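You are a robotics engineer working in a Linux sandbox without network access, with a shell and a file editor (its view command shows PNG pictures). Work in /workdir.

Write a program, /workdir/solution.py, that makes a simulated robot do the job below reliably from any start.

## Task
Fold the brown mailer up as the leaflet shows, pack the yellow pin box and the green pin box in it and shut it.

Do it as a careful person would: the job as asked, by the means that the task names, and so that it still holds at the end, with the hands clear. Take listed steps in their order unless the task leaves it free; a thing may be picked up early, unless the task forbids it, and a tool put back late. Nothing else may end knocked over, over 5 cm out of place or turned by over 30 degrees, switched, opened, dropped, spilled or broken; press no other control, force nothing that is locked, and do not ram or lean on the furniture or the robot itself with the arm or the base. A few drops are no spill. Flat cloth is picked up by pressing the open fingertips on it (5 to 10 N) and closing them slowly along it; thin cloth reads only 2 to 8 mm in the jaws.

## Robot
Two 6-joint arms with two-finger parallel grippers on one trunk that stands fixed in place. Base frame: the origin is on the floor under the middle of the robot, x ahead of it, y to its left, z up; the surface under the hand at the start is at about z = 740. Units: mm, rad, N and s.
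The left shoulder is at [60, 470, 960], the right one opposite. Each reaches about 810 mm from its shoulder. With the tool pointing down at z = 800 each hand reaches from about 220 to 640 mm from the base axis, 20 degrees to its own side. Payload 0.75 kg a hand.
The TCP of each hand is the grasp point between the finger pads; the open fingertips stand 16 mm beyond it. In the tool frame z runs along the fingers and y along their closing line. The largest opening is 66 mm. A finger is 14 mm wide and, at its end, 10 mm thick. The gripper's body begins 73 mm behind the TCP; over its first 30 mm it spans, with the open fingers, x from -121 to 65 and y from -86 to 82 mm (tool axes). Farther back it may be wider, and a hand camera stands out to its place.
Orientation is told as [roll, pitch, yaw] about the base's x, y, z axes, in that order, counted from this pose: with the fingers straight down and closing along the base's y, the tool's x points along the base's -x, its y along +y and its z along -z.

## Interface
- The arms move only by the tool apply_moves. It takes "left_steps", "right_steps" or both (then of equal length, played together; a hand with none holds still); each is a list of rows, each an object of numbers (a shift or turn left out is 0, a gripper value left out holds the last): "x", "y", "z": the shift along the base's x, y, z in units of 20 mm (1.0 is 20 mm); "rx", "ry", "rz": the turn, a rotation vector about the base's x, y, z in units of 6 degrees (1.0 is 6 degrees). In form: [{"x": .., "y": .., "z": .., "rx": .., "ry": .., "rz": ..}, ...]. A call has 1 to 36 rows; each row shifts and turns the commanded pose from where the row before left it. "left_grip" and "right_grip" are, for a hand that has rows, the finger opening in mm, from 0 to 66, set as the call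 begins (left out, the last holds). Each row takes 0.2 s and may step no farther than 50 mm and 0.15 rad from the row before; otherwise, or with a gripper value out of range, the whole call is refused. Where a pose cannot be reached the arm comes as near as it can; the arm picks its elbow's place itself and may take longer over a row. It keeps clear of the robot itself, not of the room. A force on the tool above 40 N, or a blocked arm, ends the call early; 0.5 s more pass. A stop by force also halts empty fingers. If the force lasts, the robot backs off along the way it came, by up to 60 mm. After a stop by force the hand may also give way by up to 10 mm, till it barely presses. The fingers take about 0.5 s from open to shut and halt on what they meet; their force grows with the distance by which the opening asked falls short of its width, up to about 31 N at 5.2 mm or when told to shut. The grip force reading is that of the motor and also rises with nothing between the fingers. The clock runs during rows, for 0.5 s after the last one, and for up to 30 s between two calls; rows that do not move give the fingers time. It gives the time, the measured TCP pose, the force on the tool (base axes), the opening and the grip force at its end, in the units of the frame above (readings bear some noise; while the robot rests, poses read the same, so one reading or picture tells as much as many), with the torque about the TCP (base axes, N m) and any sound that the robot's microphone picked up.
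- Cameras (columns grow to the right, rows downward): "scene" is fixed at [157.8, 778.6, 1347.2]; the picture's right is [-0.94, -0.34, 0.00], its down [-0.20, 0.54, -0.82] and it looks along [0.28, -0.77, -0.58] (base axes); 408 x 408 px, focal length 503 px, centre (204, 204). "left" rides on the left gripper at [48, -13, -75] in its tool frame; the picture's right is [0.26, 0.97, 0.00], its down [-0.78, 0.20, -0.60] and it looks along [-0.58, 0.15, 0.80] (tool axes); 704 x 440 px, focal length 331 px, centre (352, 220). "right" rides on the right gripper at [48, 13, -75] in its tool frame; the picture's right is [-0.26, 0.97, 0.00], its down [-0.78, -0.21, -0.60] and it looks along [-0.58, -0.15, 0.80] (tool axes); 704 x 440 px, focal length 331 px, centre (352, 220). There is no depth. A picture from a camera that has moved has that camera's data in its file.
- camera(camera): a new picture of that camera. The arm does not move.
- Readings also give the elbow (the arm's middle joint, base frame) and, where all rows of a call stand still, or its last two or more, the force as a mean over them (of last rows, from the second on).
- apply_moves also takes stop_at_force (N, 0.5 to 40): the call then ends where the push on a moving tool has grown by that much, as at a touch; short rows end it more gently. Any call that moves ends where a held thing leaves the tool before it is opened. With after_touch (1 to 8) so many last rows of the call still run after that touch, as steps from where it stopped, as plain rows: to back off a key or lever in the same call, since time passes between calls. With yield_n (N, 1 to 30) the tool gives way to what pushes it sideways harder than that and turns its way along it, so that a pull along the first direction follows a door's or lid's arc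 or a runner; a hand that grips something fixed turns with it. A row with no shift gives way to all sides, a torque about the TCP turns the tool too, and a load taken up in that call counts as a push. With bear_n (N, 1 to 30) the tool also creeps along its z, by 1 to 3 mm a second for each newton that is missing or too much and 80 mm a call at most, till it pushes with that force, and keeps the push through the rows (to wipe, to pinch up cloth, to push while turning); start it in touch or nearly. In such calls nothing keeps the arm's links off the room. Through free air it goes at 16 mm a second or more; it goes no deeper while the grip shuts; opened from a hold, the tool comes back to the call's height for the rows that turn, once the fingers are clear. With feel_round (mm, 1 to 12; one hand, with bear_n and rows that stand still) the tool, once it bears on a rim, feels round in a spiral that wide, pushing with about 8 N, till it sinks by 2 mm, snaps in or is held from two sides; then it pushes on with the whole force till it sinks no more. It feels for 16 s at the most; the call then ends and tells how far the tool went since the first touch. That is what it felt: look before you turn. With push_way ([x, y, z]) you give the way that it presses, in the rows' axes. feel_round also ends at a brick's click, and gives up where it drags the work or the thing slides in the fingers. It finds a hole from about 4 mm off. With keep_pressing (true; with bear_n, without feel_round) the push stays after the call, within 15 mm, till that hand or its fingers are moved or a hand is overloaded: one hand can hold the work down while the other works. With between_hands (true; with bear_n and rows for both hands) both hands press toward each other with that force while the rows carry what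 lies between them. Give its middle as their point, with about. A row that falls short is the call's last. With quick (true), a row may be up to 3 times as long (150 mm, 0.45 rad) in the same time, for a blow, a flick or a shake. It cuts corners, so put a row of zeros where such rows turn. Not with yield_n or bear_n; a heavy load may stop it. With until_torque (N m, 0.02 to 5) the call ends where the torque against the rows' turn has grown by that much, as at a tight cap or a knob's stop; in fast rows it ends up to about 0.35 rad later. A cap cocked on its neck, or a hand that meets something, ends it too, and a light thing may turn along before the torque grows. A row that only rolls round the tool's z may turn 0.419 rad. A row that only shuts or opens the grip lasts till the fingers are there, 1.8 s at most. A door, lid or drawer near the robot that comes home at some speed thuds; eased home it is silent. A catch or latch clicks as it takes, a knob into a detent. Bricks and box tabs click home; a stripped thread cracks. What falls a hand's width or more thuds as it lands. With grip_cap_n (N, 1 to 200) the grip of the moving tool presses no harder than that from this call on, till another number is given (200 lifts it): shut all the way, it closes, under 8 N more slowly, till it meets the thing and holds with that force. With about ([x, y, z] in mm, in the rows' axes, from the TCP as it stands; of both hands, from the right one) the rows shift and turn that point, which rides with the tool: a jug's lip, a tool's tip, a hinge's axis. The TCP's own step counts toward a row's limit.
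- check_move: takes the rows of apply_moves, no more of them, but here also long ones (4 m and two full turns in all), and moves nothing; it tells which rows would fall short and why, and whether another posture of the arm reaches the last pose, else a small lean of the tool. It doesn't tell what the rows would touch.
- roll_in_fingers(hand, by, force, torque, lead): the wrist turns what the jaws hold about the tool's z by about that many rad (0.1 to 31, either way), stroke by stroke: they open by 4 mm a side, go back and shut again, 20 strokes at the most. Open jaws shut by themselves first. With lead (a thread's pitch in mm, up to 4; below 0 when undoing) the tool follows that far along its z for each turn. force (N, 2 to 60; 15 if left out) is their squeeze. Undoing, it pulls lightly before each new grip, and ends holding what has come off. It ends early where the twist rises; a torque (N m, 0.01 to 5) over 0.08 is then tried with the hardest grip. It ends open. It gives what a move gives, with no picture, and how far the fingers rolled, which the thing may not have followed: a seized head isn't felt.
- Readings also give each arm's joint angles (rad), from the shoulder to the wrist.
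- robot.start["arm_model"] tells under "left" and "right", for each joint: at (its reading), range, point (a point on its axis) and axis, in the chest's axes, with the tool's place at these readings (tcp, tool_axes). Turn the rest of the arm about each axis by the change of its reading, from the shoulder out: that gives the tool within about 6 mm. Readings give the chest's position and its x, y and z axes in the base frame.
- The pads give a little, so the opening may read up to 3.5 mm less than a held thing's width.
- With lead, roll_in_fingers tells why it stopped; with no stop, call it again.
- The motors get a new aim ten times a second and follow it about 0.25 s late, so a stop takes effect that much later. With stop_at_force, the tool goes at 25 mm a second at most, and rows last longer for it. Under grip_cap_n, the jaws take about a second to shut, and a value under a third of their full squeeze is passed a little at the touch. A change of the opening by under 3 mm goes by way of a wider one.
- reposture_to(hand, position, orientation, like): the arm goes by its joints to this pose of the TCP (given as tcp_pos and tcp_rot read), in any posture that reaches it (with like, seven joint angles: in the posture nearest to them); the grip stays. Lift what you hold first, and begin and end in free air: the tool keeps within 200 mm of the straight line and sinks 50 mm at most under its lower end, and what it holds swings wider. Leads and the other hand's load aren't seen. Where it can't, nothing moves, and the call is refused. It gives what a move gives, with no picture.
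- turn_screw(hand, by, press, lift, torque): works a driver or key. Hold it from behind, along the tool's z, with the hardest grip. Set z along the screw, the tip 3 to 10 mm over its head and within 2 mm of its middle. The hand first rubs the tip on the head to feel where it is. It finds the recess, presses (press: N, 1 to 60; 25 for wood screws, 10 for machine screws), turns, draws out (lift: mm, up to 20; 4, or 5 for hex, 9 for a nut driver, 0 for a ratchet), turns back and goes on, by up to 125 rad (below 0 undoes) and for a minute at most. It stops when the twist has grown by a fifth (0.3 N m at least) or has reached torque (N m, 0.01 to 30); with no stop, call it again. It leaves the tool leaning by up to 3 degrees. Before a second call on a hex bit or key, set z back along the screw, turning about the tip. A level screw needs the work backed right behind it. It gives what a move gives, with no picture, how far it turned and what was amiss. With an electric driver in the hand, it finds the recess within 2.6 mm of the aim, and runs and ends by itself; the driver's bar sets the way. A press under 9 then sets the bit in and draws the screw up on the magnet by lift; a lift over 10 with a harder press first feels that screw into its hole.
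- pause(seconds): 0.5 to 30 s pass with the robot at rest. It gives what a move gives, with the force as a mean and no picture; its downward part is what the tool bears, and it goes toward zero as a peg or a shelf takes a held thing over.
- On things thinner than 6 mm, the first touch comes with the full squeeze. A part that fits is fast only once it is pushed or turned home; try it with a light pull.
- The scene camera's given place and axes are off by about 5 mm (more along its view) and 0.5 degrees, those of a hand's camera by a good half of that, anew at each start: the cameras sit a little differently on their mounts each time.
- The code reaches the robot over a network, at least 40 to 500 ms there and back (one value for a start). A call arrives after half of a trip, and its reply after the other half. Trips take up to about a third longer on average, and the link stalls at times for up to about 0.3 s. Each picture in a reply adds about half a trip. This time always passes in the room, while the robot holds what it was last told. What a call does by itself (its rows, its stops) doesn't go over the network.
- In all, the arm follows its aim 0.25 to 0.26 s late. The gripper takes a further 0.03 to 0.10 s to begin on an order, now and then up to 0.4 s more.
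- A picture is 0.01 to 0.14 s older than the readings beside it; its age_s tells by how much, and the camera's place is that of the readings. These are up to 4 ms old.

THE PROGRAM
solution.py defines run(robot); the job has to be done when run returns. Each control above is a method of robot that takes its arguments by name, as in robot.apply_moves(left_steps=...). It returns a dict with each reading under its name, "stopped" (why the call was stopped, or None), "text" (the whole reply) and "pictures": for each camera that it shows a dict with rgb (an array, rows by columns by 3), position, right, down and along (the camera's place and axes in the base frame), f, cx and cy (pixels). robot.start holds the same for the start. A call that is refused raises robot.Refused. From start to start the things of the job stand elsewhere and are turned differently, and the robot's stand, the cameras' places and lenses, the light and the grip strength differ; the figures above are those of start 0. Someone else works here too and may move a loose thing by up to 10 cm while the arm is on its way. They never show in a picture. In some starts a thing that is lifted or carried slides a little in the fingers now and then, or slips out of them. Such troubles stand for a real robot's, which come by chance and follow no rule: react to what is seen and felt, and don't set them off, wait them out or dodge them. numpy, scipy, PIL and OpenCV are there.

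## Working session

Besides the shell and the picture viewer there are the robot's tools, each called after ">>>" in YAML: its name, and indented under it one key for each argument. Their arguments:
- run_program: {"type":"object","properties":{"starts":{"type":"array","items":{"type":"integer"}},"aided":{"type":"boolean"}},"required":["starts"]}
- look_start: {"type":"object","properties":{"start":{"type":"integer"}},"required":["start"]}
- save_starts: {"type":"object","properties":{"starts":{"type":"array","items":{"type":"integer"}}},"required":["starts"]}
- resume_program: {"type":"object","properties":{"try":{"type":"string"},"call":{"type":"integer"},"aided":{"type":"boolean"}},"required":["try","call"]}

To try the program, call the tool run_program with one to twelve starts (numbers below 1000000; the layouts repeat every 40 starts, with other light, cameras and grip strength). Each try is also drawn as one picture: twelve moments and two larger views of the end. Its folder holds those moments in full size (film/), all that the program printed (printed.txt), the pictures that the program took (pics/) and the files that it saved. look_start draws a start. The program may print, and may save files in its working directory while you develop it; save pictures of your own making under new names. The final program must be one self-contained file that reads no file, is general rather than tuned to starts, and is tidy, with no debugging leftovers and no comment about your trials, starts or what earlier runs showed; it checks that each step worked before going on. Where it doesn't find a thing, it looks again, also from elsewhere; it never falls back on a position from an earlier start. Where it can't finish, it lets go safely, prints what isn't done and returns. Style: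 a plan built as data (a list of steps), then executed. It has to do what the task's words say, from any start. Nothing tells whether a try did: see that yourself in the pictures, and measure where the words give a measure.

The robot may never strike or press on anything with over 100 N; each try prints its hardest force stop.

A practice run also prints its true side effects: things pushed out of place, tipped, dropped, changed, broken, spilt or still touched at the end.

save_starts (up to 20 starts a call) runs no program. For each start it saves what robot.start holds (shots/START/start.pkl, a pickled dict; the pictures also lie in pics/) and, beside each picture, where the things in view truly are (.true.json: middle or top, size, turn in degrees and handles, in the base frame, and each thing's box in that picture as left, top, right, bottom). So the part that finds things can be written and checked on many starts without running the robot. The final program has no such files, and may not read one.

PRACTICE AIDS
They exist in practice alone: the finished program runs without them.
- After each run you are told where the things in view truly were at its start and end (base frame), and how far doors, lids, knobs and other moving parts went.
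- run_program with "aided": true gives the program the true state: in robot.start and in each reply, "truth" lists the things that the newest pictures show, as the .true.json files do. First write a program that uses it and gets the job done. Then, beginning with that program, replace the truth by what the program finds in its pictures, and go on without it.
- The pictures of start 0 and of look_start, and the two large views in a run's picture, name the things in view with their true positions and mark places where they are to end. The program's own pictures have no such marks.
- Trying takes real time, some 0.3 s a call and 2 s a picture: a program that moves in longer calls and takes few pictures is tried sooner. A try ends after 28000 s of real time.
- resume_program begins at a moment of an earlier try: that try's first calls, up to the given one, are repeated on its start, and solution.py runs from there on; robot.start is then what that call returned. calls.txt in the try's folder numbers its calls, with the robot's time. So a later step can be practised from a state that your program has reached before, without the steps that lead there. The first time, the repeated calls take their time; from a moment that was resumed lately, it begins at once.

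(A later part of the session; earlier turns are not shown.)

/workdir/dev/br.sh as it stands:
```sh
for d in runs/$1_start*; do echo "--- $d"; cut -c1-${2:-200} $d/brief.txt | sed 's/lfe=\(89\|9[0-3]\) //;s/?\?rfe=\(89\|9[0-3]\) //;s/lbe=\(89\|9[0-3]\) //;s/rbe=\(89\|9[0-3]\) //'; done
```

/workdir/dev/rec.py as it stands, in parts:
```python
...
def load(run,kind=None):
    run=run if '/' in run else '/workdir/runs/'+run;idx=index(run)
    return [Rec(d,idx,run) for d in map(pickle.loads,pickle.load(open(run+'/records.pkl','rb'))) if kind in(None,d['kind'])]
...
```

>>> run_program:
  starts: [2,9,10,12,13,15,16,48]
  aided: true

```text
start 2: the program ran to its end; ended at 838 s after 410 calls; force stops 0; side effects: none; picture: runs/066_start2/film.png
truly, at the start (base frame, mm): brown mailer middle [278.0, 32.0, 741.0], turned -95.0 degrees; yellow pin box middle [440.0, 270.0, 748.0], turned 31.0 degrees; brown mailer inside top [282.0, 32.0, 743.0], turned -95.0 degrees; green pin box middle [338.0, -288.0, 748.0], turned 113.0 degrees; brown mailer left back ear middle [365.0, 137.0, 741.0], turned to 0.0 degrees (shut 90.0, open 0.0); brown mailer left outer wall middle [289.0, 153.0, 741.0], turned to -0.0 degrees (shut 90.0, open 0.0); brown mailer left wall top middle [292.0, 184.0, 741.0], turned to -0.0 degrees (shut 90.0, open 0.0); brown mailer left inner wall middle [294.0, 214.0, 741.0], turned to -0.0 degrees (shut 90.0, open 0.0); brown mailer back wall middle [357.0, 25.0, 741.0], turned to -0.0 degrees (shut 90.0, open 0.0); brown mailer left lid wing middle [443.0, 120.0, 741.0], turned to 0.0 degrees (shut 90.0, open 0.0); brown mailer left front ear middle [211.0, 151.0, 741.0], turned to -0.0 degrees (shut 90.0, open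 0.0); brown mailer lid middle [434.0, 18.0, 741.0], turned to -0.0 degrees (shut 90.0, open 0.0); brown mailer front wall middle [200.0, 39.0, 741.0], turned to 0.0 degrees (shut 90.0, open 0.0); brown mailer right outer wall middle [267.0, -88.0, 741.0], turned to -0.0 degrees (shut 90.0, open 0.0); brown mailer right wall top middle [264.0, -119.0, 741.0], turned to -0.0 degrees (shut 90.0, open 0.0); brown mailer right back ear middle [345.0, -86.0, 741.0], turned to 0.0 degrees (shut 90.0, open 0.0)
truly, at the end (base frame, mm): brown mailer middle [348.0, -20.0, 741.0], turned -87.0 degrees; brown mailer right wall top middle [352.0, -110.0, 797.0], turned to 79.7 degrees (shut 90.0, open 0.0); brown mailer left wall top middle [344.0, 70.0, 797.0], turned to 79.8 degrees (shut 90.0, open 0.0); brown mailer right outer wall middle [352.0, -113.0, 769.0], turned to 89.6 degrees (shut 90.0, open 0.0); brown mailer left outer wall middle [343.0, 74.0, 769.0], turned to 89.6 degrees (shut 90.0, open 0.0); brown mailer right inner wall middle [352.0, -106.0, 771.0], turned to 99.4 degrees (shut 90.0, open 0.0); brown mailer left inner wall middle [344.0, 67.0, 771.0], turned to 99.3 degrees (shut 90.0, open 0.0); brown mailer lid middle [348.0, -20.0, 795.0], turned to 90.2 degrees (shut 90.0, open 0.0); brown mailer tuck flap middle [299.0, -22.0, 770.0], turned to 89.4 degrees (shut 90.0, open 0.0); brown mailer front wall middle [296.0, -22.0, 769.0], turned to 89.0 degrees (shut 90.0, open 0.0); brown mailer back wall middle [398.0, -17.0, 769.0], turned to 91.4 degrees (shut 90.0, open 0.0); leaflet middle [707.0, 86.0, 873.0], turned -89.0 degrees
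truly, parts that move: brown mailer left back ear turns from 90 (shut) to 0 (open) degrees: 0 at the start, -44.1 to 172 on the way, 89.5 at the end; brown mailer left outer wall turns from 90 (shut) to 0 (open) degrees: -0 at the start, -0.1 to 90.5 on the way, 89.6 at the end; brown mailer left wall top turns from 90 (shut) to 0 (open) degrees: -0 at the start, -0 to 99.3 on the way, 79.8 at the end; brown mailer left inner wall turns from 90 (shut) to 0 (open) degrees: -0 at the start, -0 to 114.4 on the way, 99.3 at the end; brown mailer back wall turns from 90 (shut) to 0 (open) degrees: -0 at the start, -0 to 150.6 on the way, 91.4 at the end; brown mailer left lid wing turns from 90 (shut) to 0 (open) degrees: 0 at the start, -36.1 to 172 on the way, 100.5 at the end; brown mailer left front ear turns from 90 (shut) to 0 (open) degrees: -0 at the start, -32.4 to 172 on the way, 89.4 at the end; brown mailer lid turns from 90 (shut) to 0 (open) degrees: -0 at the start, -24.1 to 90.2 on the way, 90.2 at the end
DONE

start 9: the program ran to its end; ended at 726 s after 379 calls; force stops 0; side effects: none; picture: runs/066_start9/film.png
truly, at the start (base frame, mm): brown mailer middle [344.0, 20.0, 741.0], turned -123.0 degrees; yellow pin box middle [304.0, 279.0, 748.0], turned -94.0 degrees; brown mailer inside top [347.0, 18.0, 743.0], turned -123.0 degrees; green pin box middle [282.0, -373.0, 748.0], turned -61.0 degrees; brown mailer right back ear middle [347.0, -116.0, 741.0], turned to 0.0 degrees (shut 90.0, open 0.0); brown mailer right wall top middle [261.0, -107.0, 741.0], turned to -0.0 degrees (shut 90.0, open 0.0); brown mailer front wall middle [278.0, 63.0, 741.0], turned to 0.0 degrees (shut 90.0, open 0.0); brown mailer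 right outer wall middle [278.0, -81.0, 741.0], turned to -0.0 degrees (shut 90.0, open 0.0); brown mailer right inner wall middle [244.0, -132.0, 741.0], turned to -0.0 degrees (shut 90.0, open 0.0); brown mailer right lid wing middle [420.0, -151.0, 741.0], turned to 0.0 degrees (shut 90.0, open 0.0); brown mailer left front ear middle [341.0, 156.0, 741.0], turned to -0.0 degrees (shut 90.0, open 0.0); brown mailer back wall middle [410.0, -23.0, 741.0], turned to -0.0 degrees (shut 90.0, open 0.0); brown mailer left outer wall middle [410.0, 121.0, 741.0], turned to -0.0 degrees (shut 90.0, open 0.0); brown mailer right front ear middle [218.0, -31.0, 741.0], turned to -0.0 degrees (shut 90.0, open 0.0); brown mailer lid middle [475.0, -66.0, 741.0], turned to -0.0 degrees (shut 90.0, open 0.0); brown mailer left wall top middle [427.0, 147.0, 741.0], turned to -0.0 degrees (shut 90.0, open 0.0)
truly, at the end (base frame, mm): brown mailer middle [349.0, -18.0, 741.0], turned -88.0 degrees; brown mailer left wall top middle [346.0, 72.0, 797.0], turned to 78.4 degrees (shut 90.0, open 0.0); brown mailer right wall top middle [352.0, -108.0, 797.0], turned to 79.2 degrees (shut 90.0, open 0.0); brown mailer left outer wall middle [346.0, 76.0, 769.0], turned to 89.6 degrees (shut 90.0, open 0.0); brown mailer right outer wall middle [352.0, -111.0, 769.0], turned to 89.6 degrees (shut 90.0, open 0.0); brown mailer left inner wall middle [346.0, 69.0, 771.0], turned to 100.7 degrees (shut 90.0, open 0.0); brown mailer right inner wall middle [352.0, -104.0, 771.0], turned to 99.9 degrees (shut 90.0, open 0.0); brown mailer lid middle [349.0, -18.0, 795.0], turned to 90.1 degrees (shut 90.0, open 0.0); brown mailer tuck flap middle [300.0, -19.0, 770.0], turned to 89.4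 degrees (shut 90.0, open 0.0); brown mailer front wall middle [297.0, -20.0, 769.0], turned to 89.0 degrees (shut 90.0, open 0.0); brown mailer back wall middle [400.0, -16.0, 769.0], turned to 91.4 degrees (shut 90.0, open 0.0); leaflet middle [703.0, -33.0, 873.0], turned -89.0 degrees
truly, parts that move: brown mailer right back ear turns from 90 (shut) to 0 (open) degrees: 0 at the start, -31.5 to 172 on the way, 89.5 at the end; brown mailer right wall top turns from 90 (shut) to 0 (open) degrees: -0 at the start, -0 to 99.2 on the way, 79.2 at the end; brown mailer front wall turns from 90 (shut) to 0 (open) degrees: 0 at the start, 0 to 146.4 on the way, 89 at the end; brown mailer right outer wall turns from 90 (shut) to 0 (open) degrees: -0 at the start, -0.1 to 90.5 on the way, 89.6 at the end; brown mailer right inner wall turns from 90 (shut) to 0 (open) degrees: -0 at the start, -0 to 114.8 on the way, 99.9 at the end; brown mailer right lid wing turns from 90 (shut) to 0 (open) degrees: 0 at the start, -32.4 to 172 on the way, 99.9 at the end; brown mailer left front ear turns from 90 (shut) to 0 (open) degrees: -0 at the start, -41.2 to 172 on the way, 89.4 at the end; brown mailer back wall turns from 90 (shut) to 0 (open) degrees: -0 at the start, -0 to 147.2 on the way, 91.4 at the end
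DONE

start 10: the program ran to its end; ended at 650 s after 385 calls; force stops 0; side effects: none; picture: runs/066_start10/film.png
truly, at the start (base frame, mm): brown mailer middle [302.0, 39.0, 741.0], turned -108.0 degrees; yellow pin box middle [318.0, 398.0, 748.0], turned 90.0 degrees; brown mailer inside top [306.0, 37.0, 743.0], turned -108.0 degrees; green pin box middle [367.0, -286.0, 748.0], turned -72.0 degrees; brown mailer left outer wall middle [340.0, 154.0, 741.0], turned to -0.0 degrees (shut 90.0, open 0.0); brown mailer left wall top middle [349.0, 183.0, 741.0], turned to -0.0 degrees (shut 90.0, open 0.0); brown mailer left front ear middle [263.0, 170.0, 741.0], turned to -0.0 degrees (shut 90.0, open 0.0); brown mailer left inner wall middle [359.0, 211.0, 741.0], turned to -0.0 degrees (shut 90.0, open 0.0); brown mailer right outer wall middle [264.0, -76.0, 741.0], turned to -0.0 degrees (shut 90.0, open 0.0); brown mailer right wall top middle [254.0, -106.0, 741.0], turned to -0.0 degrees (shut 90.0, open 0.0); brown mailer right back ear middle [340.0, -92.0, 741.0], turned to 0.0 degrees (shut 90.0, open 0.0); brown mailer left back ear middle [411.0, 121.0, 741.0], turned to 0.0 degrees (shut 90.0, open 0.0); brown mailer right inner wall middle [245.0, -134.0, 741.0], turned to -0.0 degrees (shut 90.0, open 0.0); brown mailer right front ear middle [193.0, -44.0, 741.0], turned to -0.0 degrees (shut 90.0, open 0.0); brown mailer front wall middle [227.0, 63.0, 741.0], turned to 0.0 degrees (shut 90.0, open 0.0); brown mailer back wall middle [377.0, 14.0, 741.0], turned to -0.0 degrees (shut 90.0, open 0.0)
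truly, at the end (base frame, mm): brown mailer middle [345.0, -15.0, 741.0], turned -89.0 degrees; brown mailer right wall top middle [347.0, -106.0, 797.0], turned to 79.7 degrees (shut 90.0, open 0.0); brown mailer left wall top middle [342.0, 75.0, 797.0], turned to 79.7 degrees (shut 90.0, open 0.0); brown mailer left outer wall middle [342.0, 78.0, 769.0], turned to 89.6 degrees (shut 90.0, open 0.0); brown mailer right outer wall middle [347.0, -109.0, 769.0], turned to 89.6 degrees (shut 90.0, open 0.0); brown mailer left inner wall middle [342.0, 71.0, 771.0], turned to 99.4 degrees (shut 90.0, open 0.0); brown mailer right inner wall middle [347.0, -102.0, 771.0], turned to 99.4 degrees (shut 90.0, open 0.0); brown mailer right lid wing middle [347.0, -94.0, 776.0], turned to 99.2 degrees (shut 90.0, open 0.0); brown mailer lid middle [345.0, -15.0, 795.0], turned to 90.1 degrees (shut 90.0, open 0.0); brown mailer tuck flap middle [296.0, -17.0, 770.0], turned to 89.3 degrees (shut 90.0, open 0.0); brown mailer front wall middle [292.0, -17.0, 769.0], turned to 86.8 degrees (shut 90.0, open 0.0); brown mailer back wall middle [395.0, -14.0, 769.0], turned to 91.4 degrees (shut 90.0, open 0.0); leaflet middle [706.0, 122.0, 873.0], turned -89.0 degrees
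truly, parts that move: brown mailer left outer wall turns from 90 (shut) to 0 (open) degrees: -0 at the start, -0.1 to 90.5 on the way, 89.6 at the end; brown mailer left wall top turns from 90 (shut) to 0 (open) degrees: -0 at the start, -0 to 98.7 on the way, 79.7 at the end; brown mailer left front ear turns from 90 (shut) to 0 (open) degrees: -0 at the start, -43.7 to 172 on the way, 89.5 at the end; brown mailer left inner wall turns from 90 (shut) to 0 (open) degrees: -0 at the start, -0 to 114 on the way, 99.4 at the end; brown mailer right outer wall turns from 90 (shut) to 0 (open) degrees: -0 at the start, -0.1 to 90.5 on the way, 89.6 at the end; brown mailer right wall top turns from 90 (shut) to 0 (open) degrees: -0 at the start, -0 to 98.9 on the way, 79.7 at the end; brown mailer right back ear turns from 90 (shut) to 0 (open) degrees: 0 at the start, -34.6 to 172 on the way, 89.5 at the end; brown mailer left back ear turns from 90 (shut) to 0 (open) degrees: 0 at the start, -38.6 to 172 on the way, 89.5 at the end
DONE

start 12: the program ran to its end; ended at 653 s after 383 calls; force stops 0; side effects: none; picture: runs/066_start12/film.png
truly, at the start (base frame, mm): brown mailer middle [298.0, 23.0, 741.0], turned -116.0 degrees; yellow pin box middle [494.0, 183.0, 748.0], turned 72.0 degrees; brown mailer inside top [302.0, 21.0, 743.0], turned -116.0 degrees; green pin box middle [426.0, -358.0, 748.0], turned 72.0 degrees; brown mailer left outer wall middle [351.0, 132.0, 741.0], turned to -0.0 degrees (shut 90.0, open 0.0); brown mailer left wall top middle [364.0, 159.0, 741.0], turned to -0.0 degrees (shut 90.0, open 0.0); brown mailer left back ear middle [417.0, 90.0, 741.0], turned to 0.0 degrees (shut 90.0, open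 0.0); brown mailer left front ear middle [277.0, 157.0, 741.0], turned to -0.0 degrees (shut 90.0, open 0.0); brown mailer back wall middle [370.0, -12.0, 741.0], turned to -0.0 degrees (shut 90.0, open 0.0); brown mailer left inner wall middle [377.0, 186.0, 741.0], turned to -0.0 degrees (shut 90.0, open 0.0); brown mailer front wall middle [227.0, 57.0, 741.0], turned to 0.0 degrees (shut 90.0, open 0.0); brown mailer left lid wing middle [484.0, 46.0, 741.0], turned to 0.0 degrees (shut 90.0, open 0.0); brown mailer lid middle [439.0, -45.0, 741.0], turned to -0.0 degrees (shut 90.0, open 0.0); brown mailer right outer wall middle [246.0, -86.0, 741.0], turned to -0.0 degrees (shut 90.0, open 0.0); brown mailer right back ear middle [320.0, -112.0, 741.0], turned to 0.0 degrees (shut 90.0, open 0.0); brown mailer right front ear middle [180.0, -45.0, 741.0], turned to -0.0 degrees (shut 90.0, open 0.0)
truly, at the end (base frame, mm): brown mailer middle [344.0, -25.0, 741.0], turned -86.0 degrees; brown mailer right wall top middle [350.0, -115.0, 797.0], turned to 80.1 degrees (shut 90.0, open 0.0); brown mailer left wall top middle [338.0, 65.0, 797.0], turned to 79.5 degrees (shut 90.0, open 0.0); brown mailer right outer wall middle [350.0, -118.0, 769.0], turned to 89.6 degrees (shut 90.0, open 0.0); brown mailer right inner wall middle [350.0, -111.0, 771.0], turned to 99.1 degrees (shut 90.0, open 0.0); brown mailer left outer wall middle [338.0, 68.0, 769.0], turned to 89.6 degrees (shut 90.0, open 0.0); brown mailer left inner wall middle [338.0, 61.0, 771.0], turned to 99.7 degrees (shut 90.0, open 0.0); brown mailer lid middle [344.0, -25.0, 794.0], turned to 91.2 degrees (shut 90.0, open 0.0); brown mailer front wall middle [292.0, -28.0, 769.0], turned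 to 89.0 degrees (shut 90.0, open 0.0); brown mailer tuck flap middle [295.0, -28.0, 768.0], turned to 88.3 degrees (shut 90.0, open 0.0); brown mailer back wall middle [395.0, -22.0, 769.0], turned to 91.4 degrees (shut 90.0, open 0.0); leaflet middle [713.0, 105.0, 873.0], turned -92.0 degrees
truly, parts that move: brown mailer left outer wall turns from 90 (shut) to 0 (open) degrees: -0 at the start, -0.1 to 90.6 on the way, 89.6 at the end; brown mailer left wall top turns from 90 (shut) to 0 (open) degrees: -0 at the start, -0 to 98.9 on the way, 79.5 at the end; brown mailer left back ear turns from 90 (shut) to 0 (open) degrees: 0 at the start, -36 to 172 on the way, 89.5 at the end; brown mailer left front ear turns from 90 (shut) to 0 (open) degrees: -0 at the start, -61.6 to 172 on the way, 89.4 at the end; brown mailer back wall turns from 90 (shut) to 0 (open) degrees: -0 at the start, -0 to 148.7 on the way, 91.4 at the end; brown mailer left inner wall turns from 90 (shut) to 0 (open) degrees: -0 at the start, -0 to 114.7 on the way, 99.7 at the end; brown mailer front wall turns from 90 (shut) to 0 (open) degrees: 0 at the start, 0 to 149.4 on the way, 89 at the end; brown mailer left lid wing turns from 90 (shut) to 0 (open) degrees: 0 at the start, -31 to 172 on the way, 100.4 at the end
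DONE

start 13: the program ran to its end; ended at 689 s after 411 calls; force stops 0; side effects: none; picture: runs/066_start13/film.png
truly, at the start (base frame, mm): brown mailer middle [328.0, 42.0, 741.0], turned -75.0 degrees; yellow pin box middle [412.0, 229.0, 748.0], turned -117.0 degrees; brown mailer inside top [332.0, 43.0, 743.0], turned -75.0 degrees; green pin box middle [389.0, -292.0, 748.0], turned 26.0 degrees; brown mailer right inner wall middle [374.0, -134.0, 741.0], turned to -0.0 degrees (shut 90.0, open 0.0); brown mailer right wall top middle [367.0, -105.0, 741.0], turned to -0.0 degrees (shut 90.0, open 0.0); brown mailer right front ear middle [282.0, -86.0, 741.0], turned to -0.0 degrees (shut 90.0, open 0.0); brown mailer right outer wall middle [359.0, -75.0, 741.0], turned to -0.0 degrees (shut 90.0, open 0.0); brown mailer left back ear middle [374.0, 171.0, 741.0], turned to 0.0 degrees (shut 90.0, open 0.0); brown mailer left lid wing middle [453.0, 181.0, 741.0], turned to 0.0 degrees (shut 90.0, open 0.0); brown mailer left wall top middle [289.0, 189.0, 741.0], turned to -0.0 degrees (shut 90.0, open 0.0); brown mailer left outer wall middle [297.0, 159.0, 741.0], turned to -0.0 degrees (shut 90.0, open 0.0); brown mailer right back ear middle [432.0, -47.0, 741.0], turned to 0.0 degrees (shut 90.0, open 0.0); brown mailer left inner wall middle [281.0, 218.0, 741.0], turned to -0.0 degrees (shut 90.0, open 0.0); brown mailer front wall middle [252.0, 22.0, 741.0], turned to 0.0 degrees (shut 90.0, open 0.0); brown mailer back wall middle [404.0, 62.0, 741.0], turned to -0.0 degrees (shut 90.0, open 0.0)
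truly, at the end (base frame, mm): brown mailer middle [350.0, -21.0, 741.0], turned -89.0 degrees; brown mailer right wall top middle [352.0, -111.0, 797.0], turned to 80.4 degrees (shut 90.0, open 0.0); brown mailer left wall top middle [348.0, 69.0, 797.0], turned to 79.9 degrees (shut 90.0, open 0.0); brown mailer right outer wall middle [352.0, -115.0, 769.0], turned to 89.6 degrees (shut 90.0, open 0.0); brown mailer right inner wall middle [351.0, -107.0, 771.0], turned to 98.7 degrees (shut 90.0, open 0.0); brown mailer left outer wall middle [348.0, 72.0, 769.0], turned to 89.6 degrees (shut 90.0, open 0.0); brown mailer left inner wall middle [348.0, 65.0, 771.0], turned to 99.2 degrees (shut 90.0, open 0.0); brown mailer left lid wing middle [349.0, 58.0, 776.0], turned to 99.4 degrees (shut 90.0, open 0.0); brown mailer lid middle [350.0, -21.0, 795.0], turned to 90.0 degrees (shut 90.0, open 0.0); brown mailer front wall middle [298.0, -22.0, 769.0], turned to 89.0 degrees (shut 90.0, open 0.0); brown mailer back wall middle [401.0, -20.0, 769.0], turned to 91.4 degrees (shut 90.0, open 0.0); leaflet middle [710.0, -9.0, 873.0], turned -92.0 degrees
truly, parts that move: brown mailer right inner wall turns from 90 (shut) to 0 (open) degrees: -0 at the start, -0 to 112.9 on the way, 98.7 at the end; brown mailer right wall top turns from 90 (shut) to 0 (open) degrees: -0 at the start, -0 to 98.7 on the way, 80.4 at the end; brown mailer right front ear turns from 90 (shut) to 0 (open) degrees: -0 at the start, -8.3 to 172 on the way, 89.4 at the end; brown mailer right outer wall turns from 90 (shut) to 0 (open) degrees: -0 at the start, -0.2 to 90.5 on the way, 89.6 at the end; brown mailer left back ear turns from 90 (shut) to 0 (open) degrees: 0 at the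 start, -33.2 to 172 on the way, 89.5 at the end; brown mailer left lid wing turns from 90 (shut) to 0 (open) degrees: 0 at the start, -15.8 to 172 on the way, 99.4 at the end; brown mailer left wall top turns from 90 (shut) to 0 (open) degrees: -0 at the start, -0.1 to 98.9 on the way, 79.9 at the end; brown mailer left outer wall turns from 90 (shut) to 0 (open) degrees: -0 at the start, -0.1 to 90.5 on the way, 89.6 at the end
DONE

start 15: the program ran to its end; ended at 732 s after 386 calls; force stops 0; side effects: none; picture: runs/066_start15/film.png
truly, at the start (base frame, mm): brown mailer middle [309.0, 18.0, 741.0], turned -68.0 degrees; yellow pin box middle [428.0, 358.0, 748.0], turned 72.0 degrees; green pin box middle [320.0, -367.0, 748.0], turned 155.0 degrees; brown mailer right outer wall middle [354.0, -94.0, 741.0], turned to -0.0 degrees (shut 90.0, open 0.0); brown mailer right wall top middle [366.0, -123.0, 741.0], turned to -0.0 degrees (shut 90.0, open 0.0); brown mailer right inner wall middle [377.0, -150.0, 741.0], turned to -0.0 degrees (shut 90.0, open 0.0); brown mailer right front ear middle [279.0, -115.0, 741.0], turned to -0.0 degrees (shut 90.0, open 0.0); brown mailer right back ear middle [423.0, -57.0, 741.0], turned to 0.0 degrees (shut 90.0, open 0.0); brown mailer left lid wing middle [415.0, 172.0, 741.0], turned to 0.0 degrees (shut 90.0, open 0.0); brown mailer left back ear middle [338.0, 151.0, 741.0], turned to 0.0 degrees (shut 90.0, open 0.0); brown mailer front wall middle [236.0, -12.0, 741.0], turned to 0.0 degrees (shut 90.0, open 0.0); brown mailer left wall top middle [251.0, 159.0, 741.0], turned to -0.0 degrees (shut 90.0, open 0.0); brown mailer left inner wall middle [240.0, 186.0, 741.0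], turned to -0.0 degrees (shut 90.0, open 0.0); brown mailer left outer wall middle [263.0, 130.0, 741.0], turned to -0.0 degrees (shut 90.0, open 0.0); brown mailer back wall middle [382.0, 48.0, 741.0], turned to -0.0 degrees (shut 90.0, open 0.0); brown mailer right lid wing middle [492.0, -17.0, 741.0], turned to 0.0 degrees (shut 90.0, open 0.0)
truly, at the end (base frame, mm): brown mailer middle [351.0, -16.0, 741.0], turned -90.0 degrees; brown mailer right wall top middle [351.0, -106.0, 797.0], turned to 79.6 degrees (shut 90.0, open 0.0); brown mailer left wall top middle [351.0, 74.0, 797.0], turned to 78.1 degrees (shut 90.0, open 0.0); brown mailer right outer wall middle [351.0, -110.0, 769.0], turned to 89.6 degrees (shut 90.0, open 0.0); brown mailer right inner wall middle [351.0, -103.0, 771.0], turned to 99.6 degrees (shut 90.0, open 0.0); brown mailer left outer wall middle [351.0, 77.0, 769.0], turned to 89.6 degrees (shut 90.0, open 0.0); brown mailer left inner wall middle [351.0, 70.0, 771.0], turned to 100.9 degrees (shut 90.0, open 0.0); brown mailer lid middle [351.0, -16.0, 795.0], turned to 90.0 degrees (shut 90.0, open 0.0); brown mailer tuck flap middle [302.0, -16.0, 770.0], turned to 89.5 degrees (shut 90.0, open 0.0); brown mailer front wall middle [299.0, -16.0, 769.0], turned to 89.0 degrees (shut 90.0, open 0.0); brown mailer back wall middle [402.0, -16.0, 769.0], turned to 91.4 degrees (shut 90.0, open 0.0); leaflet middle [709.0, -37.0, 873.0], turned -92.0 degrees
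truly, parts that move: brown mailer right outer wall turns from 90 (shut) to 0 (open) degrees: -0 at the start, -0.1 to 90.5 on the way, 89.6 at the end; brown mailer right wall top turns from 90 (shut) to 0 (open) degrees: -0 at the start, -0 to 98.9 on the way, 79.6 at the end; brown mailer right inner wall turns from 90 (shut) to 0 (open) degrees: -0 at the start, -0 to 113.7 on the way, 99.6 at the end; brown mailer right front ear turns from 90 (shut) to 0 (open) degrees: -0 at the start, -27.9 to 172 on the way, 89.4 at the end; brown mailer right back ear turns from 90 (shut) to 0 (open) degrees: 0 at the start, -27.8 to 172 on the way, 89.5 at the end; brown mailer left lid wing turns from 90 (shut) to 0 (open) degrees: 0 at the start, -12.4 to 172 on the way, 99.8 at the end; brown mailer left back ear turns from 90 (shut) to 0 (open) degrees: 0 at the start, -27.8 to 172 on the way, 89.5 at the end; brown mailer front wall turns from 90 (shut) to 0 (open) degrees: 0 at the start, 0 to 146.9 on the way, 89 at the end
DONE

start 16: the program ran to its end; ended at 709 s after 391 calls; force stops 0; side effects: none; picture: runs/066_start16/film.png
truly, at the start (base frame, mm): brown mailer middle [340.0, -134.0, 741.0], turned -88.0 degrees; yellow pin box middle [364.0, 177.0, 748.0], turned 137.0 degrees; brown mailer inside top [344.0, -134.0, 743.0], turned -88.0 degrees; green pin box middle [401.0, -486.0, 748.0], turned 101.0 degrees; brown mailer left front ear middle [259.0, -24.0, 741.0], turned to -0.0 degrees (shut 90.0, open 0.0); brown mailer left outer wall middle [337.0, -13.0, 741.0], turned to -0.0 degrees (shut 90.0, open 0.0); brown mailer left wall top middle [336.0, 18.0, 741.0], turned to -0.0 degrees (shut 90.0, open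 0.0); brown mailer left inner wall middle [335.0, 48.0, 741.0], turned to -0.0 degrees (shut 90.0, open 0.0); brown mailer front wall middle [261.0, -136.0, 741.0], turned to 0.0 degrees (shut 90.0, open 0.0); brown mailer left back ear middle [414.0, -19.0, 741.0], turned to 0.0 degrees (shut 90.0, open 0.0); brown mailer back wall middle [419.0, -132.0, 741.0], turned to -0.0 degrees (shut 90.0, open 0.0); brown mailer left lid wing middle [494.0, -28.0, 741.0], turned to 0.0 degrees (shut 90.0, open 0.0); brown mailer right front ear middle [266.0, -248.0, 741.0], turned to -0.0 degrees (shut 90.0, open 0.0); brown mailer lid middle [496.0, -129.0, 741.0], turned to -0.0 degrees (shut 90.0, open 0.0); brown mailer right outer wall middle [343.0, -255.0, 741.0], turned to -0.0 degrees (shut 90.0, open 0.0); brown mailer right back ear middle [421.0, -244.0, 741.0], turned to 0.0 degrees (shut 90.0, open 0.0)
truly, at the end (base frame, mm): brown mailer middle [357.0, -20.0, 741.0], turned -88.0 degrees; brown mailer right wall top middle [360.0, -110.0, 797.0], turned to 79.7 degrees (shut 90.0, open 0.0); brown mailer left wall top middle [353.0, 70.0, 797.0], turned to 79.7 degrees (shut 90.0, open 0.0); brown mailer left outer wall middle [353.0, 73.0, 769.0], turned to 89.6 degrees (shut 90.0, open 0.0); brown mailer right outer wall middle [361.0, -113.0, 769.0], turned to 89.6 degrees (shut 90.0, open 0.0); brown mailer right inner wall middle [360.0, -106.0, 771.0], turned to 99.4 degrees (shut 90.0, open 0.0); brown mailer left inner wall middle [354.0, 66.0, 771.0], turned to 99.5 degrees (shut 90.0, open 0.0); brown mailer lid middle [357.0, -20.0, 795.0], turned to 90.1 degrees (shut 90.0, open 0.0); brown mailer tuck flap middle [308.0, -22.0, 770.0],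 turned to 89.5 degrees (shut 90.0, open 0.0); brown mailer front wall middle [305.0, -22.0, 769.0], turned to 89.0 degrees (shut 90.0, open 0.0); brown mailer back wall middle [408.0, -18.0, 769.0], turned to 91.4 degrees (shut 90.0, open 0.0); leaflet middle [742.0, -261.0, 873.0], turned -92.0 degrees
truly, parts that move: brown mailer left front ear turns from 90 (shut) to 0 (open) degrees: -0 at the start, -28.7 to 172 on the way, 89.4 at the end; brown mailer left outer wall turns from 90 (shut) to 0 (open) degrees: -0 at the start, -0.1 to 90.6 on the way, 89.6 at the end; brown mailer left wall top turns from 90 (shut) to 0 (open) degrees: -0 at the start, -0 to 98.9 on the way, 79.7 at the end; brown mailer left inner wall turns from 90 (shut) to 0 (open) degrees: -0 at the start, -0 to 117.8 on the way, 99.5 at the end; brown mailer front wall turns from 90 (shut) to 0 (open) degrees: 0 at the start, 0 to 147 on the way, 89 at the end; brown mailer left back ear turns from 90 (shut) to 0 (open) degrees: 0 at the start, -34.5 to 172 on the way, 89.5 at the end; brown mailer back wall turns from 90 (shut) to 0 (open) degrees: -0 at the start, -0 to 147.4 on the way, 91.4 at the end; brown mailer left lid wing turns from 90 (shut) to 0 (open) degrees: 0 at the start, -18 to 172 on the way, 99.7 at the end
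DONE

start 48: the program ran to its end; ended at 734 s after 388 calls; force stops 0; side effects: none; picture: runs/066_start48/film.png
truly, at the start (base frame, mm): brown mailer middle [416.0, -185.0, 741.0], turned -130.0 degrees; yellow pin box middle [396.0, 114.0, 748.0], turned -3.0 degrees; brown mailer inside top [419.0, -187.0, 743.0], turned -130.0 degrees; green pin box middle [356.0, -481.0, 748.0], turned 41.0 degrees; brown mailer right inner wall middle [300.0, -324.0, 741.0], turned to -0.0 degrees (shut 90.0, open 0.0); brown mailer right wall top middle [319.0, -301.0, 741.0], turned to -0.0 degrees (shut 90.0, open 0.0); brown mailer front wall middle [356.0, -134.0, 741.0], turned to 0.0 degrees (shut 90.0, open 0.0); brown mailer right outer wall middle [339.0, -277.0, 741.0], turned to -0.0 degrees (shut 90.0, open 0.0); brown mailer left front ear middle [429.0, -49.0, 741.0], turned to -0.0 degrees (shut 90.0, open 0.0); brown mailer right back ear middle [404.0, -320.0, 741.0], turned to 0.0 degrees (shut 90.0, open 0.0); brown mailer right front ear middle [285.0, -221.0, 741.0], turned to -0.0 degrees (shut 90.0, open 0.0); brown mailer right lid wing middle [471.0, -363.0, 741.0], turned to 0.0 degrees (shut 90.0, open 0.0); brown mailer left outer wall middle [494.0, -92.0, 741.0], turned to -0.0 degrees (shut 90.0, open 0.0); brown mailer left wall top middle [514.0, -68.0, 741.0], turned to -0.0 degrees (shut 90.0, open 0.0); brown mailer back wall middle [477.0, -235.0, 741.0], turned to -0.0 degrees (shut 90.0, open 0.0); brown mailer left inner wall middle [533.0, -45.0, 741.0], turned to -0.0 degrees (shut 90.0, open 0.0)
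truly, at the end (base frame, mm): brown mailer middle [342.0, -25.0, 741.0], turned -88.0 degrees; brown mailer right wall top middle [345.0, -115.0, 797.0], turned to 79.3 degrees (shut 90.0, open 0.0); brown mailer left wall top middle [340.0, 65.0, 797.0], turned to 79.8 degrees (shut 90.0, open 0.0); brown mailer right outer wall middle [345.0, -119.0, 769.0], turned to 89.6 degrees (shut 90.0, open 0.0); brown mailer right inner wall middle [345.0, -111.0, 771.0], turned to 99.9 degrees (shut 90.0, open 0.0); brown mailer left outer wall middle [339.0, 68.0, 769.0], turned to 89.6 degrees (shut 90.0, open 0.0); brown mailer left inner wall middle [340.0, 61.0, 771.0], turned to 99.3 degrees (shut 90.0, open 0.0); brown mailer left lid wing middle [341.0, 53.0, 775.0], turned to 99.9 degrees (shut 90.0, open 0.0); brown mailer lid middle [343.0, -25.0, 794.0], turned to 91.2 degrees (shut 90.0, open 0.0); brown mailer front wall middle [290.0, -27.0, 769.0], turned to 89.1 degrees (shut 90.0, open 0.0); brown mailer back wall middle [393.0, -24.0, 769.0], turned to 91.4 degrees (shut 90.0, open 0.0)
truly, parts that move: brown mailer right inner wall turns from 90 (shut) to 0 (open) degrees: -0 at the start, -0 to 114.7 on the way, 99.9 at the end; brown mailer right wall top turns from 90 (shut) to 0 (open) degrees: -0 at the start, -0 to 99.1 on the way, 79.3 at the end; brown mailer front wall turns from 90 (shut) to 0 (open) degrees: 0 at the start, 0 to 153 on the way, 89.1 at the end; brown mailer right outer wall turns from 90 (shut) to 0 (open) degrees: -0 at the start, -0.1 to 90.5 on the way, 89.6 at the end; brown mailer left front ear turns from 90 (shut) to 0 (open) degrees: -0 at the start, -52.5 to 172 on the way, 89.4 at the end; brown mailer right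 back ear turns from 90 (shut) to 0 (open) degrees: 0 at the start, -34.6 to 172 on the way, 89.5 at the end; brown mailer right front ear turns from 90 (shut) to 0 (open) degrees: -0 at the start, -52.5 to 172 on the way, 89.4 at the end; brown mailer right lid wing turns from 90 (shut) to 0 (open) degrees: 0 at the start, -32.9 to 172 on the way, 100.1 at the end
DONE
```

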